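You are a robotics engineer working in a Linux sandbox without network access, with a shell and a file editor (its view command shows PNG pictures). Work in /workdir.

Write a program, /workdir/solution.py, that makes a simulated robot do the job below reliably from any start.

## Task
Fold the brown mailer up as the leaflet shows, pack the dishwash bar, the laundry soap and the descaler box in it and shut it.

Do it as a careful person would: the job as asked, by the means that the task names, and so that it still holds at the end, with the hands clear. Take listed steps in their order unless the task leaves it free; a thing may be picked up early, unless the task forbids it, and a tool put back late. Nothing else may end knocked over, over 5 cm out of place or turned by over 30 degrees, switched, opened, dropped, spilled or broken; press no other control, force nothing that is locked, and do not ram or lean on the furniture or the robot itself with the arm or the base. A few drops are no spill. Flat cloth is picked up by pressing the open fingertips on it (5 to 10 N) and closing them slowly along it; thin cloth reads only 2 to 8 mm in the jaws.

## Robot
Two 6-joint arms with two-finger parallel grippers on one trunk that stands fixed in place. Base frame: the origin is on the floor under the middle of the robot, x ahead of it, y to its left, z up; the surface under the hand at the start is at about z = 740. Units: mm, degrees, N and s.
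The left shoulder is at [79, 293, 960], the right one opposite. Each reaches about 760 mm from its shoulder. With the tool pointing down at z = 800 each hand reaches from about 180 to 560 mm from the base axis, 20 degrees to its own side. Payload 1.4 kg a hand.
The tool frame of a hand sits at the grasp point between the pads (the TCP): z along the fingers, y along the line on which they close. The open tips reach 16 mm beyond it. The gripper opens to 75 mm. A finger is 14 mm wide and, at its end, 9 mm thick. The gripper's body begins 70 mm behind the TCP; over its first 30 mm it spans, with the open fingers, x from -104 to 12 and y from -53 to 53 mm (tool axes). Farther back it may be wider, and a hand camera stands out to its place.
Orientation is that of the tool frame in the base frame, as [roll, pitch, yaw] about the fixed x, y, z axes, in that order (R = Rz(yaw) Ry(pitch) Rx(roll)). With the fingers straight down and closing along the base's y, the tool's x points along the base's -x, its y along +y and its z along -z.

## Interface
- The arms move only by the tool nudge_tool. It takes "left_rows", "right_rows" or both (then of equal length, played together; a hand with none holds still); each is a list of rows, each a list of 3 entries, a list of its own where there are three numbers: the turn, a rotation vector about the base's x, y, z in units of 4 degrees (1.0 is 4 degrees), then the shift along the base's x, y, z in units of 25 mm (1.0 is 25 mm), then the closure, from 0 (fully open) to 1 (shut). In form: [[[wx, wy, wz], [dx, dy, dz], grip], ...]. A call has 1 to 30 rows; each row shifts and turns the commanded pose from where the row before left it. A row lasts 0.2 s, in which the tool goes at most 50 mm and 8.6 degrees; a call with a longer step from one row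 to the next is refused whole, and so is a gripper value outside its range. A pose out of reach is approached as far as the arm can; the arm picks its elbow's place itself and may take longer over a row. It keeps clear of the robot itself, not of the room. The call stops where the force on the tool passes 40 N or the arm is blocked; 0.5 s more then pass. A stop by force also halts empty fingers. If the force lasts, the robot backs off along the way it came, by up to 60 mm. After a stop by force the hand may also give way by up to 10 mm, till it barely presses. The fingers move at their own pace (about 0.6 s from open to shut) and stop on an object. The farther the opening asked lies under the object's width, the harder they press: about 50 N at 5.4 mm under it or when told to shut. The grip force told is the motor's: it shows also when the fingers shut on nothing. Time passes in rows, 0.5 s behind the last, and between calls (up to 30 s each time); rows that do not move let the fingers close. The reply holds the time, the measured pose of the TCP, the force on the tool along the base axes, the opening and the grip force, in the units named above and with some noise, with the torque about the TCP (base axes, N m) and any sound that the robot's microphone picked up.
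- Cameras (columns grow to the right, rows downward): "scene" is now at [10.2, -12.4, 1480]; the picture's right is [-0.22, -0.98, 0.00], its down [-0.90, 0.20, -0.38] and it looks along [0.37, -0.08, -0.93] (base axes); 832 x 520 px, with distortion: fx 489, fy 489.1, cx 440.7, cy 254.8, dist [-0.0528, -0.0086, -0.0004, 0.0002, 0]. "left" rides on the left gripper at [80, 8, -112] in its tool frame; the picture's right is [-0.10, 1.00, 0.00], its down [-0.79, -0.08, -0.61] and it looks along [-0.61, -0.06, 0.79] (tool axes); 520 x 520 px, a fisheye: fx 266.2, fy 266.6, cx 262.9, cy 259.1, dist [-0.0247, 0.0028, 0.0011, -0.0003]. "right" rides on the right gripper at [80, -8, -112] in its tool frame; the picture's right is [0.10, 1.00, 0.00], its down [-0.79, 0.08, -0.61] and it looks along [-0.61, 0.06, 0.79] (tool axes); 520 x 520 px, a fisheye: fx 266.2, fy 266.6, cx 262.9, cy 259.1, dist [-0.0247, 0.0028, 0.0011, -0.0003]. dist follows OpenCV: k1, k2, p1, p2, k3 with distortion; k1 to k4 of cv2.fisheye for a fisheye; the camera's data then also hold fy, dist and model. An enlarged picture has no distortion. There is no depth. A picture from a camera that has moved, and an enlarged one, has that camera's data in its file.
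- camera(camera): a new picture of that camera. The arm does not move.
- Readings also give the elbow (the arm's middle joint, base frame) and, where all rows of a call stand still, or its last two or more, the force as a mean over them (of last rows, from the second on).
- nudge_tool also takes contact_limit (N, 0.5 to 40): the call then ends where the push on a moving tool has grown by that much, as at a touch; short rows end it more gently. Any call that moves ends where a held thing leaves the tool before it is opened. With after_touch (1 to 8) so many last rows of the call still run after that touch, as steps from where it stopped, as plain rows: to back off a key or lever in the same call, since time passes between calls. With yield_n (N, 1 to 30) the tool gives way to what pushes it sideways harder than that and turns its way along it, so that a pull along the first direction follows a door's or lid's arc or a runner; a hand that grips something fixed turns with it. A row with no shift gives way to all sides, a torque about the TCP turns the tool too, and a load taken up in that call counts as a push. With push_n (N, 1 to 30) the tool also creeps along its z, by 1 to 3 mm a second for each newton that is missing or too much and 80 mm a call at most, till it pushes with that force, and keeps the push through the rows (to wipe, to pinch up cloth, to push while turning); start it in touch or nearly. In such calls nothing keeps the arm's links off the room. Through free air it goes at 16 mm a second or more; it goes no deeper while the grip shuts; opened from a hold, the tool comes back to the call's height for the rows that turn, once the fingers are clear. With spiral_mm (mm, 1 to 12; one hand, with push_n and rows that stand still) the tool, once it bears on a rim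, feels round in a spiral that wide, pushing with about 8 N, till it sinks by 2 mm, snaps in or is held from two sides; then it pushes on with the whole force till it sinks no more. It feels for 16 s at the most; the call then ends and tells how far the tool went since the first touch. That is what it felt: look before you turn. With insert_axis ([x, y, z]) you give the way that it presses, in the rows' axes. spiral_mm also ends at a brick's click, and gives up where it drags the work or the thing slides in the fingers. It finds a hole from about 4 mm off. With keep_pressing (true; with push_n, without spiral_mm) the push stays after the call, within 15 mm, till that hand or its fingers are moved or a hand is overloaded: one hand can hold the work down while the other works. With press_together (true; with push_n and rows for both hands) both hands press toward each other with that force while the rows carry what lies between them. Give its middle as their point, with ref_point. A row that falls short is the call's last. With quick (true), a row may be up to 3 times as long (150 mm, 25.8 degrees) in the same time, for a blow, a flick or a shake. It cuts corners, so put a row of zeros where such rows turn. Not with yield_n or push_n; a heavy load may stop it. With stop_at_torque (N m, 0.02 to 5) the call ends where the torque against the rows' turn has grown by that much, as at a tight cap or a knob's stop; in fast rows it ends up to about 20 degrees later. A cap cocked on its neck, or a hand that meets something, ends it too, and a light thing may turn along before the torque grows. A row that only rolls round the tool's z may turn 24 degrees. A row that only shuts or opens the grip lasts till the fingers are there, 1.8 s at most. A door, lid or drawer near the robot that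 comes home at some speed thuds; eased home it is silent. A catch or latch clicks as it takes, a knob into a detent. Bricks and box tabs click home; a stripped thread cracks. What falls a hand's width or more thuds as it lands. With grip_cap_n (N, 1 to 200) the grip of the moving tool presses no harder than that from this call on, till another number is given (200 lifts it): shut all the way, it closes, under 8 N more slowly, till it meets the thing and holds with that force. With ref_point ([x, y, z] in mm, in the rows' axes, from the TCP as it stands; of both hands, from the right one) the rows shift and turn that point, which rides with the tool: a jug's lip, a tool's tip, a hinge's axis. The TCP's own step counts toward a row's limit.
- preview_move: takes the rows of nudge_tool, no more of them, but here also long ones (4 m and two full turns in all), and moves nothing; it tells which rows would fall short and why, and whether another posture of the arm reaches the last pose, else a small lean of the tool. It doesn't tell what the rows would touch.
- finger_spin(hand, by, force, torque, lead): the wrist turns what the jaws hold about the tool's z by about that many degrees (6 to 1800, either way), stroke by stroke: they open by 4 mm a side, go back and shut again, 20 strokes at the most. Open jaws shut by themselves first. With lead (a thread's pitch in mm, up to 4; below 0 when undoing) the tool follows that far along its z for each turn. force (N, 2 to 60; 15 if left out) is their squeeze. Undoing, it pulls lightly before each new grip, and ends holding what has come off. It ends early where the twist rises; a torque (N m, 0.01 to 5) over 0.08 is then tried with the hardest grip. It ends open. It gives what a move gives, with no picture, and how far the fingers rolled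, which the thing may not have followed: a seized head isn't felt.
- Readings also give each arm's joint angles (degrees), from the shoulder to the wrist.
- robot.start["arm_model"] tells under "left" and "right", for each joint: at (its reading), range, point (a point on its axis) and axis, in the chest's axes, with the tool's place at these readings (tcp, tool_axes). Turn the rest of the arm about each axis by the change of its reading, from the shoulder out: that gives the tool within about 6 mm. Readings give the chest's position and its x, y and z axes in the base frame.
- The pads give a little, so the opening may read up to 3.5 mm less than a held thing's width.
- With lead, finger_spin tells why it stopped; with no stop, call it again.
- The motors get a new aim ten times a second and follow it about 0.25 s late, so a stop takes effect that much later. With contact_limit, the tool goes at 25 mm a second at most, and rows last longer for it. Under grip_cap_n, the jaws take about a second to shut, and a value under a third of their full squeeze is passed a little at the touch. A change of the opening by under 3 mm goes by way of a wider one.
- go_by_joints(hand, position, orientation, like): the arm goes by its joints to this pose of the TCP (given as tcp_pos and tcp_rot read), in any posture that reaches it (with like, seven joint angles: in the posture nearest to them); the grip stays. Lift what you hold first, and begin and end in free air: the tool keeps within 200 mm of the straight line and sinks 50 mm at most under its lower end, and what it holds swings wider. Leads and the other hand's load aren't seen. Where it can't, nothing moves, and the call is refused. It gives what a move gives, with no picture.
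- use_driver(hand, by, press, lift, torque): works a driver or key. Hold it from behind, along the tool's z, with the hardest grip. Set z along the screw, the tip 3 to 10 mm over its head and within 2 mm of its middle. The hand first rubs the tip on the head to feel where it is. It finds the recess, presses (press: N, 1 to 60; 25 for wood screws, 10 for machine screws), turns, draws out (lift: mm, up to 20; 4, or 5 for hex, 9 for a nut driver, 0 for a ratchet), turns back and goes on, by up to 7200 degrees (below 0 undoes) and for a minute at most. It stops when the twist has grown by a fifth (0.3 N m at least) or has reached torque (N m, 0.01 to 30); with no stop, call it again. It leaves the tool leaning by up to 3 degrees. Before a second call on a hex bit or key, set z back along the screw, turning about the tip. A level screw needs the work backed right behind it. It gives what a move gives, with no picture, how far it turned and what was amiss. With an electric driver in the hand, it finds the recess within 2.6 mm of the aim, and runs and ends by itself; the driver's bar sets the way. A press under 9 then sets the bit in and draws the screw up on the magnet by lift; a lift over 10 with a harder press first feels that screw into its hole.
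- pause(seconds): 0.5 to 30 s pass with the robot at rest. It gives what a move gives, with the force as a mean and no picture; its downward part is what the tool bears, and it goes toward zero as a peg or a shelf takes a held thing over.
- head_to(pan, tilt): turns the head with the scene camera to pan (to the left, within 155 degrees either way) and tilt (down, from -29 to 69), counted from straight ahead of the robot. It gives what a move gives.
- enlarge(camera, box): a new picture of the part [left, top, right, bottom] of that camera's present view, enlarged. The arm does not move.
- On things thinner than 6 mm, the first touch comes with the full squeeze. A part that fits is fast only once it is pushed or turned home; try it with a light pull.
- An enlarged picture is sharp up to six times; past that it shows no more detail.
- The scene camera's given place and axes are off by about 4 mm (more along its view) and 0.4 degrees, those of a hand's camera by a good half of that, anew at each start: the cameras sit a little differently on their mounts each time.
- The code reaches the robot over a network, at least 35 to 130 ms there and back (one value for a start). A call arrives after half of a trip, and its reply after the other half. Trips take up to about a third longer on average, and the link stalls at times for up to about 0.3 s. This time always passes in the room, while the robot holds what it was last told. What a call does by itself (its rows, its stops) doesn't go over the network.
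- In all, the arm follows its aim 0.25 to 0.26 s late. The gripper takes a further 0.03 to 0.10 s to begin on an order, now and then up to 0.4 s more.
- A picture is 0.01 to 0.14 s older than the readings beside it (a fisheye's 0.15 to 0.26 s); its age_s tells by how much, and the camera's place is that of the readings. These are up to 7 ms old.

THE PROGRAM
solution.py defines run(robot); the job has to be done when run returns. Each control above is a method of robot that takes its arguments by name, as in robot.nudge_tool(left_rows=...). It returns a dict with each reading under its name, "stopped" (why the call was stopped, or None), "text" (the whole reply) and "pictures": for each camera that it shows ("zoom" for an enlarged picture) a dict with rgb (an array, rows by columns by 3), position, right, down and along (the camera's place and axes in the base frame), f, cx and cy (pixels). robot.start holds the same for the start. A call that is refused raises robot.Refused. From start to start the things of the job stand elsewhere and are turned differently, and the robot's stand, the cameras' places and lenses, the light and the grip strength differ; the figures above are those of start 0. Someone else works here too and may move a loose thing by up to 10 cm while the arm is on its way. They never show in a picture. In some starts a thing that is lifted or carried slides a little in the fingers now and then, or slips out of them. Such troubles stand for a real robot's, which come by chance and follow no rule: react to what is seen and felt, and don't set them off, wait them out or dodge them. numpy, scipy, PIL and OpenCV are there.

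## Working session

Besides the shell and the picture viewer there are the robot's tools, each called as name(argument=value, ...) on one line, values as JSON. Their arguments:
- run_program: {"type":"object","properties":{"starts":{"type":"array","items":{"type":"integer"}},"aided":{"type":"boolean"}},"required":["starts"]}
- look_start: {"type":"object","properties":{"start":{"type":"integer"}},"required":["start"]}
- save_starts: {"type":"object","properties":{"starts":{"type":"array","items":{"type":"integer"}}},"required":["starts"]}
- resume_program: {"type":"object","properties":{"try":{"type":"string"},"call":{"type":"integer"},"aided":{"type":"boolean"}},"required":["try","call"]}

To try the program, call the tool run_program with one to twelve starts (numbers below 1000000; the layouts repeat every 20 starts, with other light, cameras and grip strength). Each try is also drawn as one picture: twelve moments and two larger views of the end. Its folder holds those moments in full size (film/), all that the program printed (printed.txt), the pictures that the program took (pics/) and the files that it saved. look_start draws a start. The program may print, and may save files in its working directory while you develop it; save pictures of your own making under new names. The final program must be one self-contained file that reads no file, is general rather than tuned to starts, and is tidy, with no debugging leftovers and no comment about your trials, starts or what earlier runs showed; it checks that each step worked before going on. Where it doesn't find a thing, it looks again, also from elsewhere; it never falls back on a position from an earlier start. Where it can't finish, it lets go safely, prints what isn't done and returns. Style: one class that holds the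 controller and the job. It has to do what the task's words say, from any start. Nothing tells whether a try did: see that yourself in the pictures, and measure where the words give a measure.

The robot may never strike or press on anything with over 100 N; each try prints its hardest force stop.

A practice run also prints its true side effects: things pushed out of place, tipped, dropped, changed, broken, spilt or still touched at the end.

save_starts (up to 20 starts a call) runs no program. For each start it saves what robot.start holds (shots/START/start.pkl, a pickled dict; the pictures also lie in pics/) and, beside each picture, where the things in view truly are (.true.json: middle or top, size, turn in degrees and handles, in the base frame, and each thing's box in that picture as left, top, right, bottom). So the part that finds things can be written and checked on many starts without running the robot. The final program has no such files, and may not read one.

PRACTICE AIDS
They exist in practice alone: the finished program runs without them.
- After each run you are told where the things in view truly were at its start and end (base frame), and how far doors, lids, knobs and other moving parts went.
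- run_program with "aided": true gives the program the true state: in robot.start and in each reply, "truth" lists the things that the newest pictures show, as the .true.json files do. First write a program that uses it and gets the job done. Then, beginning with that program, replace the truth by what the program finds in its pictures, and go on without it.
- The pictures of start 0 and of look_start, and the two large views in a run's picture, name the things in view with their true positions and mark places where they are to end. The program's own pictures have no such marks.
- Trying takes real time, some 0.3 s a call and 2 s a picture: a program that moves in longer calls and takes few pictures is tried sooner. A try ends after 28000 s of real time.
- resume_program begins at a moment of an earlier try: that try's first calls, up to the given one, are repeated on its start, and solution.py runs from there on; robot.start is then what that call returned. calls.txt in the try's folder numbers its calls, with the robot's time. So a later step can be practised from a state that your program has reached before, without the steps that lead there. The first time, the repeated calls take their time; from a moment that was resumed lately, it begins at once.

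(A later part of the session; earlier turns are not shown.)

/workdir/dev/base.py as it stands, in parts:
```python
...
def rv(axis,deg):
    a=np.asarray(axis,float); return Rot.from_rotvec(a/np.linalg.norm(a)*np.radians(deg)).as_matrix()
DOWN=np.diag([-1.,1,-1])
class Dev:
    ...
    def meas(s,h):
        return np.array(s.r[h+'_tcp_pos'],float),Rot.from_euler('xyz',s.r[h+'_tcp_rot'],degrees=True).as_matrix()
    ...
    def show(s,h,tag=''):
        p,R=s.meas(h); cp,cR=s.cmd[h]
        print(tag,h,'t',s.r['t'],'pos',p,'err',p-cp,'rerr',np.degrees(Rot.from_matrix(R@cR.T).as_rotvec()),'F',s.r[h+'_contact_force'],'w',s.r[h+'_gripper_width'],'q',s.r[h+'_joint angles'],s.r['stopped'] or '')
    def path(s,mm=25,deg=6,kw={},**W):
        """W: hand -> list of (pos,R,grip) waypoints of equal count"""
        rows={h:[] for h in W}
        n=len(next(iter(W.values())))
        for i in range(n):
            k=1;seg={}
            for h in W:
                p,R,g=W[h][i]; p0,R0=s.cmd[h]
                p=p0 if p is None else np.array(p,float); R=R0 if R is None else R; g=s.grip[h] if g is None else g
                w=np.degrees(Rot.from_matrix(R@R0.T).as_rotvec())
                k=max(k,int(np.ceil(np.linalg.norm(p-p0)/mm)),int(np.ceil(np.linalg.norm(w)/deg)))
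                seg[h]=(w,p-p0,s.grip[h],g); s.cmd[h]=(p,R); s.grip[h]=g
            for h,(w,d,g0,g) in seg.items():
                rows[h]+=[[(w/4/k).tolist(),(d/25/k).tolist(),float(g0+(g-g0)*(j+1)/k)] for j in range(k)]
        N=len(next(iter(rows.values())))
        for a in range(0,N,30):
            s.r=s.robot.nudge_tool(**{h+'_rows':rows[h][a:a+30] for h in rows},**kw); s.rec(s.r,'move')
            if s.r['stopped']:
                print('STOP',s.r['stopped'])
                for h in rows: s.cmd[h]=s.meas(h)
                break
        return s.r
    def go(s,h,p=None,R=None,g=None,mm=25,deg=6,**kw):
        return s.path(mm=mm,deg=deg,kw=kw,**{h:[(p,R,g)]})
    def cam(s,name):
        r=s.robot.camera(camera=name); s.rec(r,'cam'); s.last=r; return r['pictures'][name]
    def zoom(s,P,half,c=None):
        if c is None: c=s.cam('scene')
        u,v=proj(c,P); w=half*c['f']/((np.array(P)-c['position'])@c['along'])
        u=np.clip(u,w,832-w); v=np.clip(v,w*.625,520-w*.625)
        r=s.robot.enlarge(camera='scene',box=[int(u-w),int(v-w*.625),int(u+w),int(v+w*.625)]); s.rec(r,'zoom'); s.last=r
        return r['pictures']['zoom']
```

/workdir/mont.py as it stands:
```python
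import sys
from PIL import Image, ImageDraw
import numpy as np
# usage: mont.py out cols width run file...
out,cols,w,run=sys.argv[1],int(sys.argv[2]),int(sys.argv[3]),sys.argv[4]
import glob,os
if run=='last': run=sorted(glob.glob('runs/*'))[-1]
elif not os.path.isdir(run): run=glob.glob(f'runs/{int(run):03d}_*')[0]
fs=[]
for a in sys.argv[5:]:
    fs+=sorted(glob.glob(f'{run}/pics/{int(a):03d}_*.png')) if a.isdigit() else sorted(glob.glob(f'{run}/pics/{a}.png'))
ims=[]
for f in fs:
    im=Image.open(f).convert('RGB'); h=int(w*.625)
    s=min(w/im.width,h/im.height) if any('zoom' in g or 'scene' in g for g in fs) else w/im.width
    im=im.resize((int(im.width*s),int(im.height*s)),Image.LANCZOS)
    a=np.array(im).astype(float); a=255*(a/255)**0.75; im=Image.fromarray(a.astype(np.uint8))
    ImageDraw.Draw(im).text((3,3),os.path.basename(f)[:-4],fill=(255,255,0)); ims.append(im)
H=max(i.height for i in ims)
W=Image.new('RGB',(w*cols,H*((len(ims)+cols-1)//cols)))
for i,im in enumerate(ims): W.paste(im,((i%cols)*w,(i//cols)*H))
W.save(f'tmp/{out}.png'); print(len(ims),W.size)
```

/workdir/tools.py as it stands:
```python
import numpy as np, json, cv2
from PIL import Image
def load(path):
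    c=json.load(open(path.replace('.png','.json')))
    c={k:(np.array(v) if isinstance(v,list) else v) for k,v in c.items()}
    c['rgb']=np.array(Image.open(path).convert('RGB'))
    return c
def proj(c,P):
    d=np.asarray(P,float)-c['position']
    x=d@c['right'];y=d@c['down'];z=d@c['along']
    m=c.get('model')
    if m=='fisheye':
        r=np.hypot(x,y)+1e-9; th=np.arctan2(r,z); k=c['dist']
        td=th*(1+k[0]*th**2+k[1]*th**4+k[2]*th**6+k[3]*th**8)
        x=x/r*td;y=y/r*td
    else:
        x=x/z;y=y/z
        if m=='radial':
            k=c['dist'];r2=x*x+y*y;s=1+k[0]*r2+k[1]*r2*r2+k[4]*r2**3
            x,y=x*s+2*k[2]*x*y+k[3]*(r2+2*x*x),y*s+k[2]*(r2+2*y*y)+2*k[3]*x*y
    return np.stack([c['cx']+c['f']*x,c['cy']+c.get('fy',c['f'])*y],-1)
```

View /workdir/tmp/a.png

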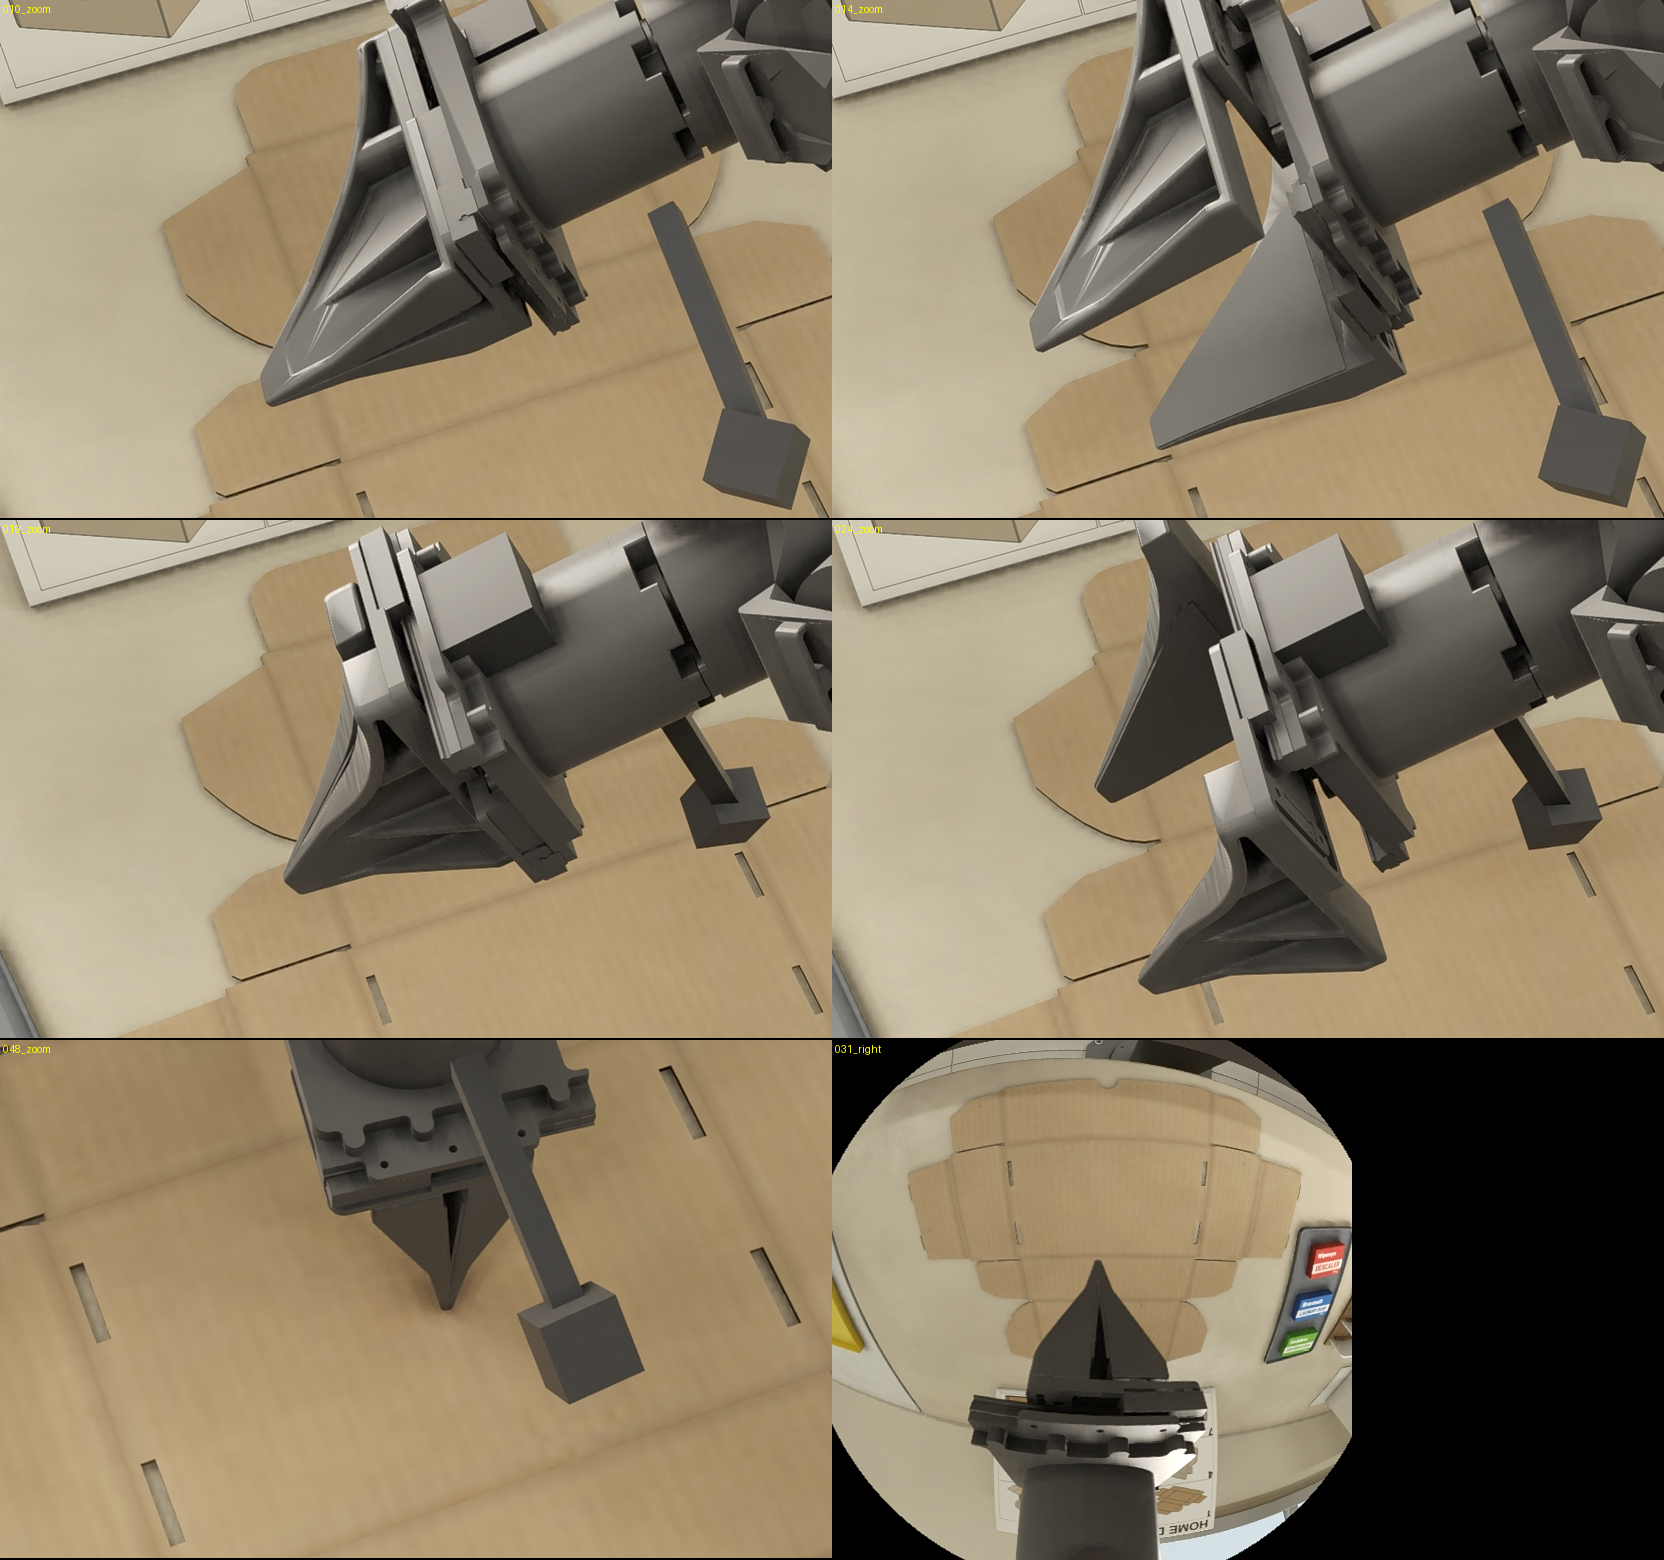

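```bash
cd /workdir; cat >> dev/base.py <<'E'
    def truth(s,r=None):
        r=r or s.r; return {t['name'].replace('brown mailer ','').replace('brown mailer','M'):t for t in r['truth']}
    def setM(s,r=None):
        t=s.truth(r)['M']; s.MR=rv([0,0,1],t['yaw']); s.MO=np.array([t['centre'][0],t['centre'][1],740.])
    def st(s,tag='',r=None):
        T=s.truth(r); M=T.get('M',{})
        print('  ',tag,M.get('centre'),M.get('yaw'),M.get('tilt'),{''.join(w[0] for w in n.split()):t['now'] for n,t in T.items() if 'now' in t and abs(t['now'])>0.5})
    def P(s,x,y,z): return s.MO+s.MR@np.array([x,y,z],float)
    def ori(s,spin=0,lean=0,toward=0):
        """spin: about the vertical from camera-toward-front; lean: tip leads toward the direction 'toward' (deg, mailer frame)"""
        a=np.radians(toward)
        return s.MR@rv([np.sin(a),-np.cos(a),0],lean)@rv([0,0,1],spin+90)@DOWN
    def tip(s,h,xyz,R=None,g=None,**kw):
        R=s.cmd[h][1] if R is None else R
        return s.go(h,s.P(*xyz)-16*R[:,2],R,g,**kw)
    def tips(s,h,L,mm=25,deg=6,**kw):
        W=[];R=s.cmd[h][1]
        for w in L:
            if len(w)>3 and w[3] is not None: R=w[3]
            W.append((s.P(*w[:3])-16*R[:,2],R,w[4] if len(w)>4 else None))
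        return s.path(mm=mm,deg=deg,kw=kw,**{h:W})
    def mtip(s,h):
        p,R=s.meas(h); return s.MR.T@(p+16*R[:,2]-s.MO)
    def touch(s,h,dz=40,lim=4):
        c0,R=s.cmd[h]; s.go(h,c0-[0,0,dz],contact_limit=lim)
        z=s.meas(h)[0][2]; s.cmd[h]=(np.r_[c0[:2],z],R); return s.mtip(h)[2]
    def sh(s,h,tag=''):
        p,R=s.cmd[h]
        print(tag,h,'cmd',s.MR.T@(p+16*R[:,2]-s.MO),'tip',s.mtip(h),'F',s.MR.T@s.r[h+'_contact_force'],'w',s.r[h+'_gripper_width'],(s.r['stopped'] or '')[:150])
E
sed -i "s/print('STOP',s.r\['stopped'\])/print('STOP',s.r['stopped'][:170]) if 'as much as was asked' not in s.r['stopped'] else None/" dev/base.py
cat > dev/e2.py <<'E'
def run(robot):
    d=Dev(robot); d.setM()
    robot.head_to(pan=-20,tilt=66)
    d.go('right',[300,-330,950],None,1)
    d.tip('left',(-70,20,60),d.ori(0,30,0),1)
    z=d.touch('left',80); d.sh('left'); d.tip('left',(-70,20,z-4)); d.sh('left')
    c=d.cam('scene')
    d.tip('right',(50,-150,30),d.ori(-80,25,90)); d.sh('right'); d.show('right')
    z=d.touch('right',50); d.sh('right')
    d.tip('right',(50,-150,z-.5)); 
    d.tip('right',(50,-120,z-.5),mm=5); d.sh('right'); d.st()
    d.zoom(d.P(0,-70,20),170,c)
    def arc(a,r=52): return (50,-66.5-r*np.cos(np.radians(a)),z+r*np.sin(np.radians(a)))
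    d.tips('right',[arc(a) for a in (5,10,15,20)]); d.sh('right'); d.st('nopic')
    d.zoom(d.P(0,-70,20),170,c); d.st('pic',d.last)
    for A in (40,65,90,115,140):
        d.tips('right',[arc(a,45) for a in np.arange(20,A+1,5)]); d.sh('right'); d.st(f'at {A}')
        if A in(40,90,140): d.zoom(d.P(0,-70,20),170,c); d.st('pic',d.last)
        d.tips('right',[arc(a,45) for a in np.arange(A,9,-5)]); d.st('back')
    d.zoom(d.P(0,-70,20),170,c); d.st('pic',d.last)
    for t in (3,10):
        d.r=robot.pause(seconds=t); d.st('pause')
E
cat dev/base.py dev/e2.py > solution.py
```

```text
(no output)
```

run_program(starts=[14], aided=true)

```text
start 14: the program ran to its end; ended at 76 s after 29 calls; force stops 0; side effects: parcel is still touched; picture: runs/005_start14/film.png
truly, at the start (base frame, mm): brown mailer middle [324.0, -141.0, 741.0], turned -85.0 degrees; dishwash bar middle [511.0, 231.0, 752.0], turned 101.0 degrees; brown mailer inside top [328.0, -141.0, 743.0], turned -85.0 degrees; laundry soap middle [428.0, 210.0, 752.0], turned 104.0 degrees; descaler box middle [346.0, 190.0, 752.0], turned 107.0 degrees; brown mailer left outer wall middle [312.0, -2.0, 741.0], turned to 0.0 degrees (shut 90.0, open 0.0); brown mailer back wall middle [422.0, -132.0, 741.0], turned to -0.0 degrees (shut 90.0, open 0.0); brown mailer front wall middle [227.0, -150.0, 741.0], turned to 0.0 degrees (shut 90.0, open 0.0); brown mailer left wall top middle [309.0, 33.0, 741.0], turned to 0.0 degrees (shut 90.0, open 0.0); brown mailer left back ear middle [409.0, 2.0, 741.0], turned to 0.0 degrees (shut 90.0, open 0.0); brown mailer left front ear middle [216.0, -15.0, 741.0], turned to -0.0 degrees (shut 90.0, open 0.0); bath cleaner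 card middle [246.0, 574.0, 778.0], turned -90.0 degrees; shelf divider middle [310.0, 397.0, 775.0], turned 0.0 degrees; brown mailer left inner wall middle [306.0, 67.0, 741.0], turned to 0.0 degrees (shut 90.0, open 0.0); shelf divider middle [360.0, 397.0, 775.0], turned 0.0 degrees; brown mailer right outer wall middle [336.0, -280.0, 741.0], turned to 0.0 degrees (shut 90.0, open 0.0)
truly, at the end (base frame, mm): brown mailer middle [324.0, -143.0, 741.0], turned -85.0 degrees; brown mailer inside top [328.0, -142.0, 743.0], turned -85.0 degrees; laundry soap middle [428.0, 210.0, 752.0], turned 104.0 degrees; descaler box middle [346.0, 190.0, 752.0], turned 107.0 degrees; brown mailer left outer wall middle [312.0, -3.0, 741.0], turned to 0.0 degrees (shut 90.0, open 0.0); brown mailer left back ear middle [409.0, 0.0, 741.0], turned to 0.0 degrees (shut 90.0, open 0.0); brown mailer left wall top middle [309.0, 32.0, 742.0], turned to -0.0 degrees (shut 90.0, open 0.0); brown mailer right front ear middle [240.0, -285.0, 742.0], turned to -0.0 degrees (shut 90.0, open 0.0); brown mailer back wall middle [422.0, -134.0, 741.0], turned to 0.0 degrees (shut 90.0, open 0.0); brown mailer front wall middle [227.0, -151.0, 742.0], turned to 0.0 degrees (shut 90.0, open 0.0); brown mailer left front ear middle [216.0, -17.0, 742.0], turned to 0.0 degrees (shut 90.0, open 0.0); brown mailer left inner wall middle [306.0, 66.0, 742.0], turned to -0.0 degrees (shut 90.0, open 0.0); brown mailer right outer wall middle [337.0, -282.0, 741.0], turned to -0.0 degrees (shut 90.0, open 0.0); brown mailer right wall top middle [340.0, -317.0, 742.0], turned to -0.0 degrees (shut 90.0, open 0.0); brown mailer right inner wall middle [343.0, -351.0, 742.0], turned to 0.0 degrees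 (shut 90.0, open 0.0); brown mailer left lid wing middle [509.0, -5.0, 741.0], turned to 0.0 degrees (shut 90.0, open 0.0)
truly, parts that move: brown mailer left outer wall turns from 90 (shut) to 0 (open) degrees: 0 at the start, 0 to 0 on the way, 0 at the end; brown mailer back wall turns from 90 (shut) to 0 (open) degrees: -0 at the start, -0 to -0 on the way, 0 at the end; brown mailer front wall turns from 90 (shut) to 0 (open) degrees: 0 at the start, 0 to 0 on the way, 0 at the end; brown mailer left wall top turns from 90 (shut) to 0 (open) degrees: 0 at the start, 0 to 0 on the way, -0 at the end; brown mailer left back ear turns from 90 (shut) to 0 (open) degrees: 0 at the start, 0 to 0 on the way, 0 at the end; brown mailer left front ear turns from 90 (shut) to 0 (open) degrees: -0 at the start, -0 to -0 on the way, 0 at the end; brown mailer left inner wall turns from 90 (shut) to 0 (open) degrees: 0 at the start, 0 to 0 on the way, -0 at the end; brown mailer right outer wall turns from 90 (shut) to 0 (open) degrees: 0 at the start, 0 to 0 on the way, -0 at the end
 left cmd [-70.   20.   12.2] tip [-69.8  19.   12.3] F [ 0.5 -0.1 -0.4] w 0.0 stopped in row 3 (left hand): the force on the tool changed by as much as was asked; the commanded pose now lies on the row's line, as far along as th
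 left cmd [-70.   20.    8.3] tip [-69.4  19.   10.8] F [-2.2 -1.6  4. ] w 0.0 
 right cmd [  50. -150.   30.] tip [  81.1 -125.1   67.5] F [ 0.5 -0.4  1.1] w 0.0 
 right t 16.8 pos [ 201.3 -234.   822.6] err [ 29.1 -29.5  38.1] rerr [-4.1  5.1 17.1] F [-0.4, -0.5, 1.1] w 0.0 q [7.8, -35.6, 0.0, 167.9, 28.5, 87.8, 65.4] 
 right cmd [  50. -150.   68.] tip [  80.9 -124.7   67.4] F [ 0.2 -0.   0.7] w 0.0 
 right cmd [  50.  -120.    66.9] tip [ 80.6 -95.2  66.2] F [ 0.7 -1.1 -0.2] w 0.0 
    [324.0, -142.0, 741.0] -85.0 0 {}
 right cmd [  50.  -115.4   85.2] tip [ 81.9 -90.1  84.4] F [-1.1 -0.2 -1.4] w 0.0 
   nopic [324.0, -142.0, 741.0] -85.0 0 {}
   pic [324.0, -142.0, 741.0] -85.0 0 {}
 right cmd [  50.  -101.    96.3] tip [ 81.3 -75.6  95.9] F [ 0.1 -1.3 -0.7] w 0.0 
   at 40 [324.0, -142.0, 741.0] -85.0 0 {}
   pic [324.0, -142.0, 741.0] -85.0 0 {}
   back [324.0, -142.0, 741.0] -85.0 0 {}
 right cmd [ 50.  -85.5 108.2] tip [ 81.8 -60.3 108.7] F [-0.4 -1.1 -0.7] w 0.0 
   at 65 [324.0, -142.0, 741.0] -85.0 0 {}
   back [324.0, -142.0, 741.0] -85.0 0 {}
 right cmd [ 50.  -66.5 112.4] tip [ 82.6 -41.1 112.8] F [-0.8 -1.1  0.2] w 0.0 
   at 90 [324.0, -142.0, 741.0] -85.0 0 {}
   pic [324.0, -142.0, 741.0] -85.0 0 {}
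   back [324.0, -142.0, 741.0] -85.0 0 {}
 right cmd [ 50.  -47.5 108.2] tip [ 81.9 -22.7 107.3] F [-0.5 -0.5  0.3] w 0.0 
   at 115 [324.0, -142.0, 741.0] -85.0 0 {}
   back [324.0, -142.0, 741.0] -85.0 0 {}
 right cmd [ 50.  -32.   96.3] tip [82.1 -7.7 96.6] F [ 0.  -2.  -0.2] w 0.0 
   at 140 [324.0, -142.0, 741.0] -85.0 0 {}
   pic [324.0, -142.0, 741.0] -85.0 0 {}
   back [324.0, -142.0, 741.0] -85.0 0 {}
   pic [324.0, -142.0, 741.0] -85.0 0 {}
   pause [324.0, -142.0, 741.0] -85.0 0 {}
   pause [324.0, -143.0, 741.0] -85.0 0 {}
```

```bash
cd /workdir; d=$(ls -d runs/* | tail -1); cat $d/printed.txt; python3 mont.py a 3 600 last '*zoom'
```

```text
 left cmd [-70.   20.   12.2] tip [-69.8  19.   12.3] F [ 0.5 -0.1 -0.4] w 0.0 stopped in row 3 (left hand): the force on the tool changed by as much as was asked; the commanded pose now lies on the row's line, as far along as th
 left cmd [-70.   20.    8.3] tip [-69.4  19.   10.8] F [-2.2 -1.6  4. ] w 0.0 
 right cmd [  50. -150.   30.] tip [  81.1 -125.1   67.5] F [ 0.5 -0.4  1.1] w 0.0 
 right t 16.8 pos [ 201.3 -234.   822.6] err [ 29.1 -29.5  38.1] rerr [-4.1  5.1 17.1] F [-0.4, -0.5, 1.1] w 0.0 q [7.8, -35.6, 0.0, 167.9, 28.5, 87.8, 65.4] 
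 right cmd [  50. -150.   68.] tip [  80.9 -124.7   67.4] F [ 0.2 -0.   0.7] w 0.0 
 right cmd [  50.  -120.    66.9] tip [ 80.6 -95.2  66.2] F [ 0.7 -1.1 -0.2] w 0.0 
    [324.0, -142.0, 741.0] -85.0 0 {}
 right cmd [  50.  -115.4   85.2] tip [ 81.9 -90.1  84.4] F [-1.1 -0.2 -1.4] w 0.0 
   nopic [324.0, -142.0, 741.0] -85.0 0 {}
   pic [324.0, -142.0, 741.0] -85.0 0 {}
 right cmd [  50.  -101.    96.3] tip [ 81.3 -75.6  95.9] F [ 0.1 -1.3 -0.7] w 0.0 
   at 40 [324.0, -142.0, 741.0] -85.0 0 {}
   pic [324.0, -142.0, 741.0] -85.0 0 {}
   back [324.0, -142.0, 741.0] -85.0 0 {}
 right cmd [ 50.  -85.5 108.2] tip [ 81.8 -60.3 108.7] F [-0.4 -1.1 -0.7] w 0.0 
   at 65 [324.0, -142.0, 741.0] -85.0 0 {}
   back [324.0, -142.0, 741.0] -85.0 0 {}
 right cmd [ 50.  -66.5 112.4] tip [ 82.6 -41.1 112.8] F [-0.8 -1.1  0.2] w 0.0 
   at 90 [324.0, -142.0, 741.0] -85.0 0 {}
   pic [324.0, -142.0, 741.0] -85.0 0 {}
   back [324.0, -142.0, 741.0] -85.0 0 {}
 right cmd [ 50.  -47.5 108.2] tip [ 81.9 -22.7 107.3] F [-0.5 -0.5  0.3] w 0.0 
   at 115 [324.0, -142.0, 741.0] -85.0 0 {}
   back [324.0, -142.0, 741.0] -85.0 0 {}
 right cmd [ 50.  -32.   96.3] tip [82.1 -7.7 96.6] F [ 0.  -2.  -0.2] w 0.0 
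   at 140 [324.0, -142.0, 741.0] -85.0 0 {}
   pic [324.0, -142.0, 741.0] -85.0 0 {}
   back [324.0, -142.0, 741.0] -85.0 0 {}
   pic [324.0, -142.0, 741.0] -85.0 0 {}
   pause [324.0, -142.0, 741.0] -85.0 0 {}
   pause [324.0, -143.0, 741.0] -85.0 0 {}
6 (1800, 746)
```

View /workdir/tmp/a.png

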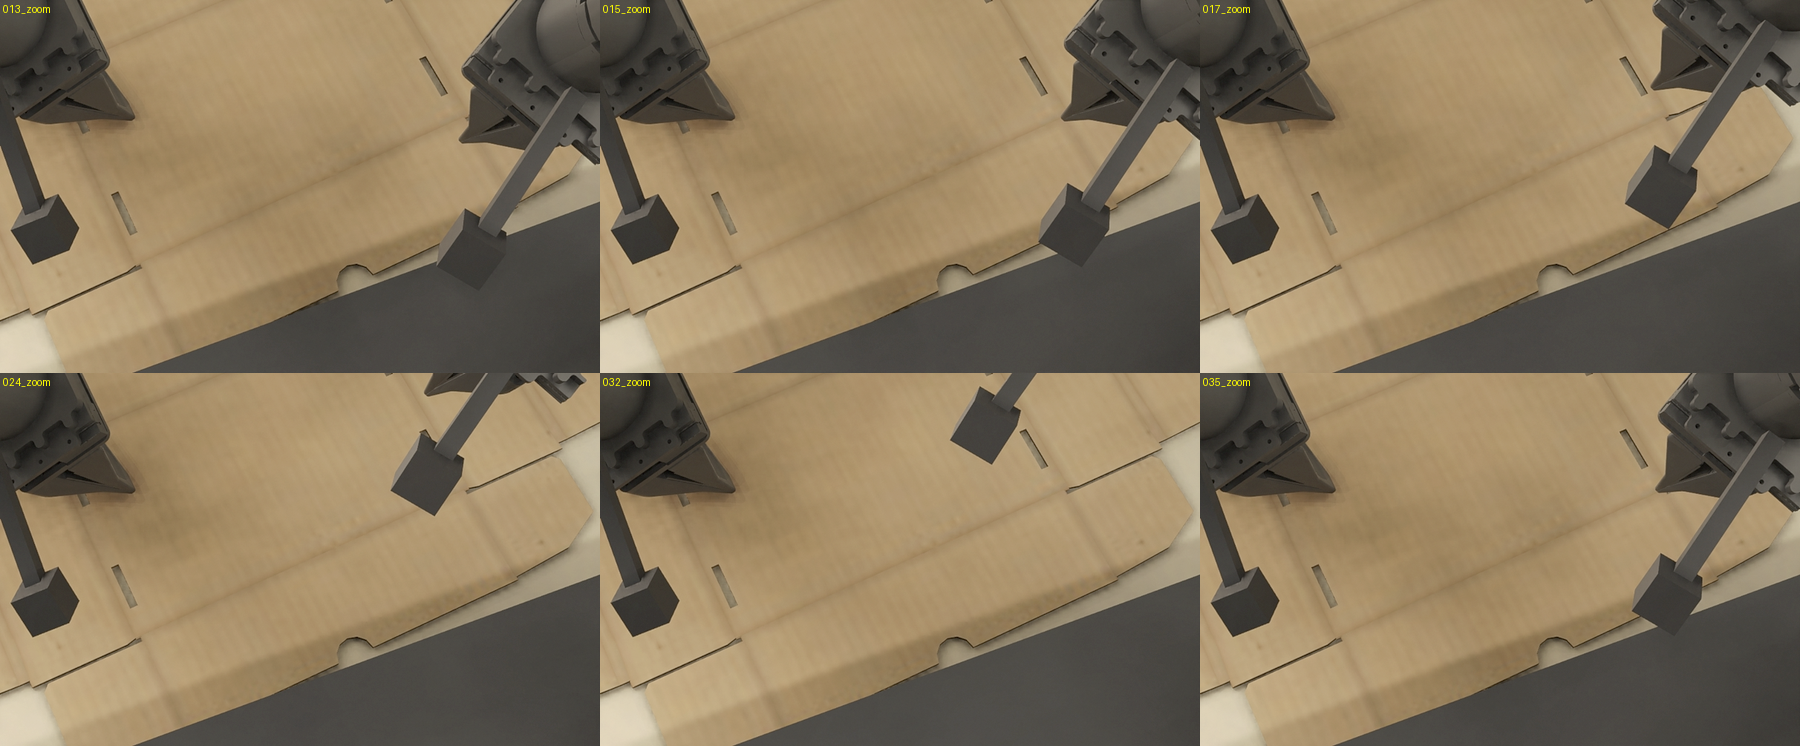

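```bash
cd /workdir; python3 - <<'E'
import pickle,glob
L=pickle.load(open(sorted(glob.glob('runs/*'))[-1]+'/log.pkl','rb'))
for tag,r,cmd,p in L[3:9]:
    print(tag,r.get('t'),[l for l in r['text'].split('\n') if ':' not in l[:28] or 'short' in l][-3:], [k for k in r if not k.startswith(('left','right'))])
E
python3 - <<'E'
from PIL import Image
W=Image.new('RGB',(832*2,520*2))
W.paste(Image.open('/workdir/shots/19/pics/000_scene.png'),(0,0))
W.paste(Image.open('/workdir/shots/8/pics/000_scene.png'),(832,0))
W.paste(Image.open('/workdir/runs/003_start19/pics/010_scene.png'),(0,520))
W.paste(Image.open('/workdir/shots/1/pics/000_right.png'),(832,520))
W.save('/workdir/tmp/a.png')
E
```

```text
move 13.8 ["left joints allow a turn about the tool's z of: [170.0, -60.0]"] ['stopped', 'text', 't', 'chest position', 'chest axes', 'head pan, tilt', 'truth']
cam None ['taken'] ['stopped', 'text', 'taken', 'truth']
move 16.8 ["right hand out of reach, approached as far as the arm can: row 11 (row 11: the arm would meet the robot's body; short by 4.0 mm and 1.0 degrees)", "right joints allow a turn about the tool's z of: [0.0, -30.0]"] ['stopped', 'text', 't', 'chest position', 'chest axes', 'head pan, tilt', 'truth']
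move 17.6 ["right hand out of reach, approached as far as the arm can: row 1 (row 1: the arm would meet the robot's body; short by 25.0 mm and 0.0 degrees)", "right joints allow a turn about the tool's z of: [0.0, -30.0]"] ['stopped', 'text', 't', 'chest position', 'chest axes', 'head pan, tilt', 'truth']
move 18.5 ["right joints allow a turn about the tool's z of: [0.0, -30.0]"] ['stopped', 'text', 't', 'chest position', 'chest axes', 'head pan, tilt', 'truth']
move 20.3 ["right joints allow a turn about the tool's z of: [30.0, -160.0]"] ['stopped', 'text', 't', 'chest position', 'chest axes', 'head pan, tilt', 'truth']
```

View /workdir/tmp/a.png

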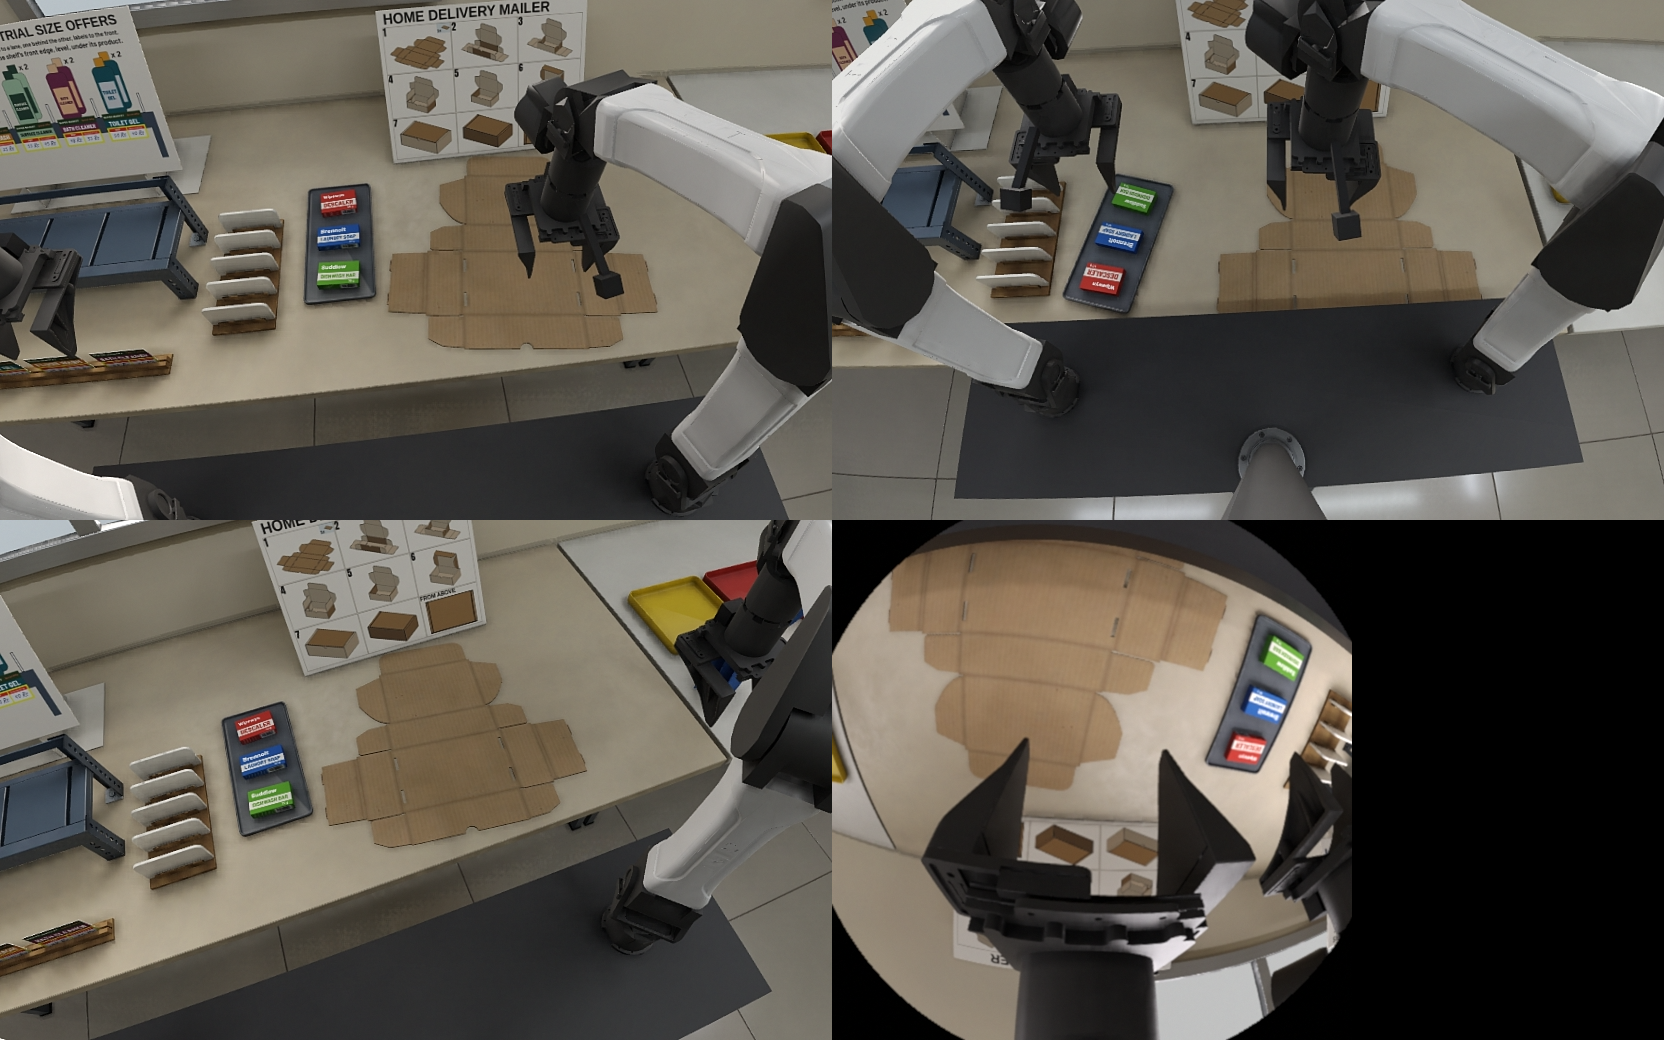

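```bash
cd /workdir; cat >> tools.py <<'E'
def ray(c,uv):
    uv=np.atleast_2d(np.asarray(uv,float))
    K=np.array([[c['f'],0,c['cx']],[0,c.get('fy',c['f']),c['cy']],[0,0,1]])
    m=c.get('model')
    if m=='fisheye': xy=cv2.fisheye.undistortPoints(uv[:,None],K,np.array(c['dist'],float))[:,0]
    elif m=='radial': xy=cv2.undistortPoints(uv[:,None],K,np.array(c['dist'],float))[:,0]
    else: xy=(uv-[c['cx'],c['cy']])/c['f']
    return xy[:,:1]*c['right']+xy[:,1:]*c['down']+c['along']
def onz(c,uv,z):
    d=ray(c,uv); return c['position']+d*((z-c['position'][2])/d[:,2:])
E
python3 - <<'E'
import sys; sys.path.insert(0,'/workdir')
from tools import *
c=load('/workdir/shots/8/pics/000_scene.png')
for z in (880,893):print(onz(c,[(123,497),(750,462),(198,322),(673,298),(440,457)],z).round())
s=0.36
Y,X=np.meshgrid(np.arange(600,-700,-1/s),np.arange(950,50,-1/s))
P=np.stack([X,Y,0*X+740],-1)
ims=[]
for i in range(20):
    c=load(f'/workdir/shots/{i}/pics/000_scene.png')
    uv=proj(c,P).astype(np.float32); im=cv2.remap(c['rgb'],uv[...,0],uv[...,1],cv2.INTER_LINEAR)
    for x in range(100,951,100): cv2.line(im,(0,int((950-x)*s)),(im.shape[1],int((950-x)*s)),(255,0,0) if x%300==0 else (0,90,255),1) if x in(300,600) else cv2.line(im,(0,int((950-x)*s)),(8,int((950-x)*s)),(255,255,0),1)
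    for y in (-300,0,300): cv2.line(im,(int((600-y)*s),0),(int((600-y)*s),im.shape[0]),(255,0,0),1)
    cv2.putText(im,str(i),(10,20),0,.7,(255,255,0),2); ims.append(im)
Image.fromarray(np.vstack([np.hstack(ims[i:i+4]) for i in range(0,20,4)])).save('/workdir/tmp/a.png')
E
```

```text
[[ -74.  418.  880.]
 [ -72. -412.  880.]
 [ 158.  345.  880.]
 [ 159. -356.  880.]
 [ -36.    0.  880.]]
[[ -72.  409.  893.]
 [ -70. -403.  893.]
 [ 154.  337.  893.]
 [ 156. -348.  893.]
 [ -35.    0.  893.]]
```

View /workdir/tmp/a.png

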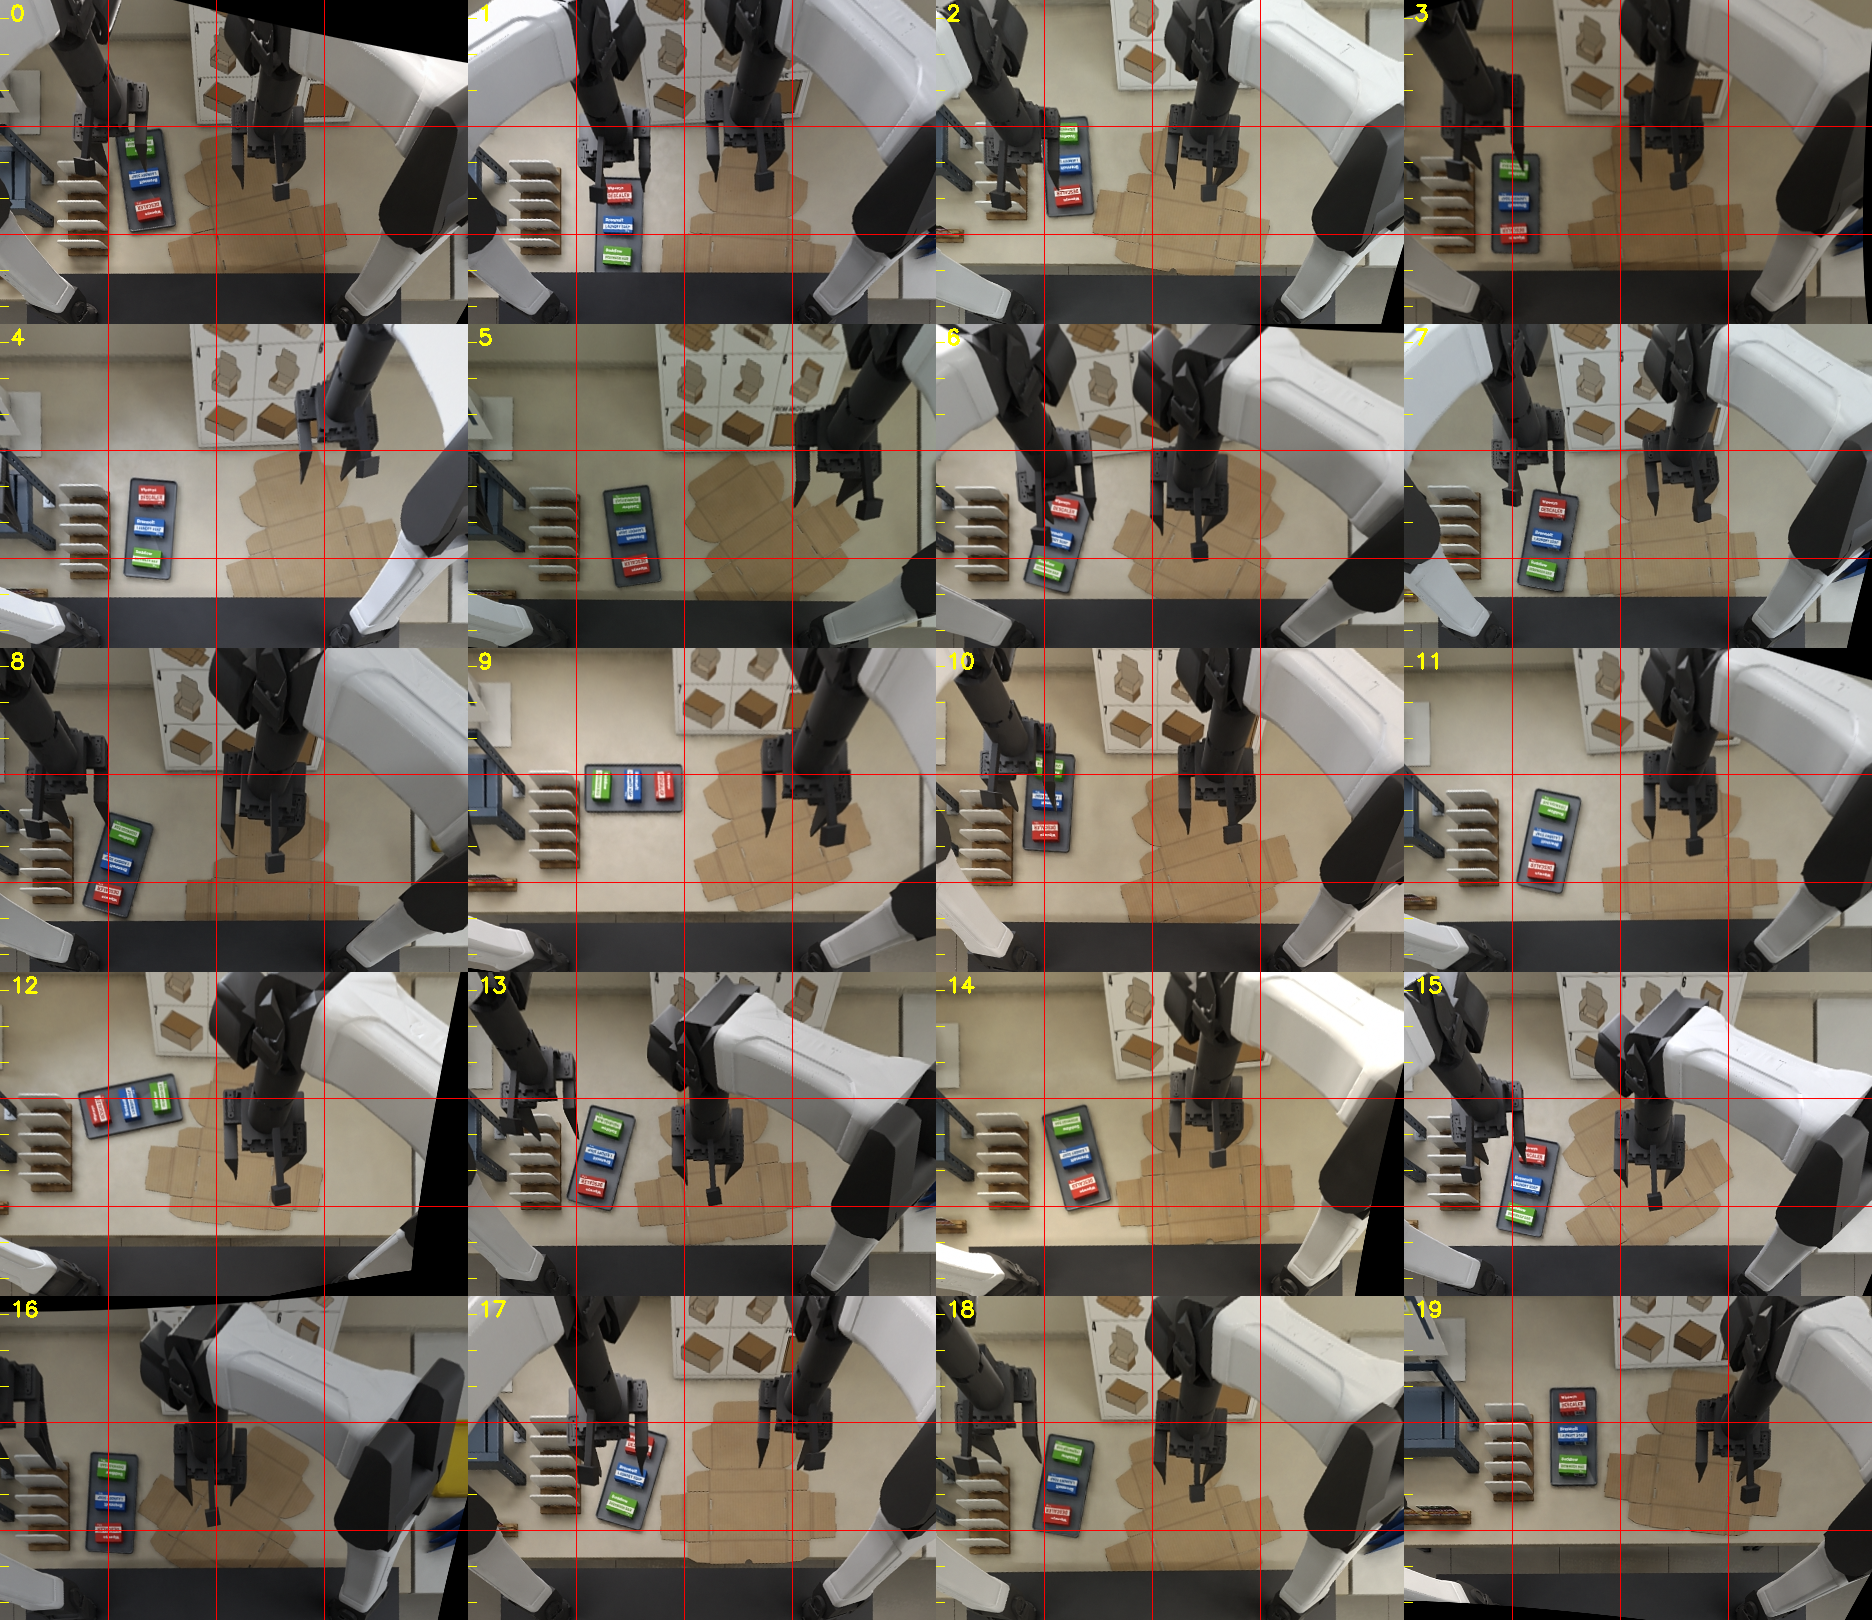

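```bash
cd /workdir; python3 - <<'E'
s=open('dev/base.py').read()
s=s.replace("""            if s.r['stopped']:
""","""            for l in s.r['text'].split('\\n'):
                if 'out of reach' in l:
                    print('SHORT',l[:220]); h=l.split()[0]; s.cmd[h]=s.meas(h) if h in s.cmd else None
            if s.r['stopped']:
""")
open('dev/base.py','w').write(s)
s=open('dev/e2.py').read()
s=s.replace("d.ori(-80,25,90)","d.ori(-60,20,100)").replace("pan=-20","pan=-8").replace("(-70,20,60)","(-75,35,60)").replace("(-70,20,z-4)","(-75,35,z-5)")
open('dev/e2.py','w').write(s)
E
cat dev/base.py dev/e2.py > solution.py
```

```text
(no output)
```

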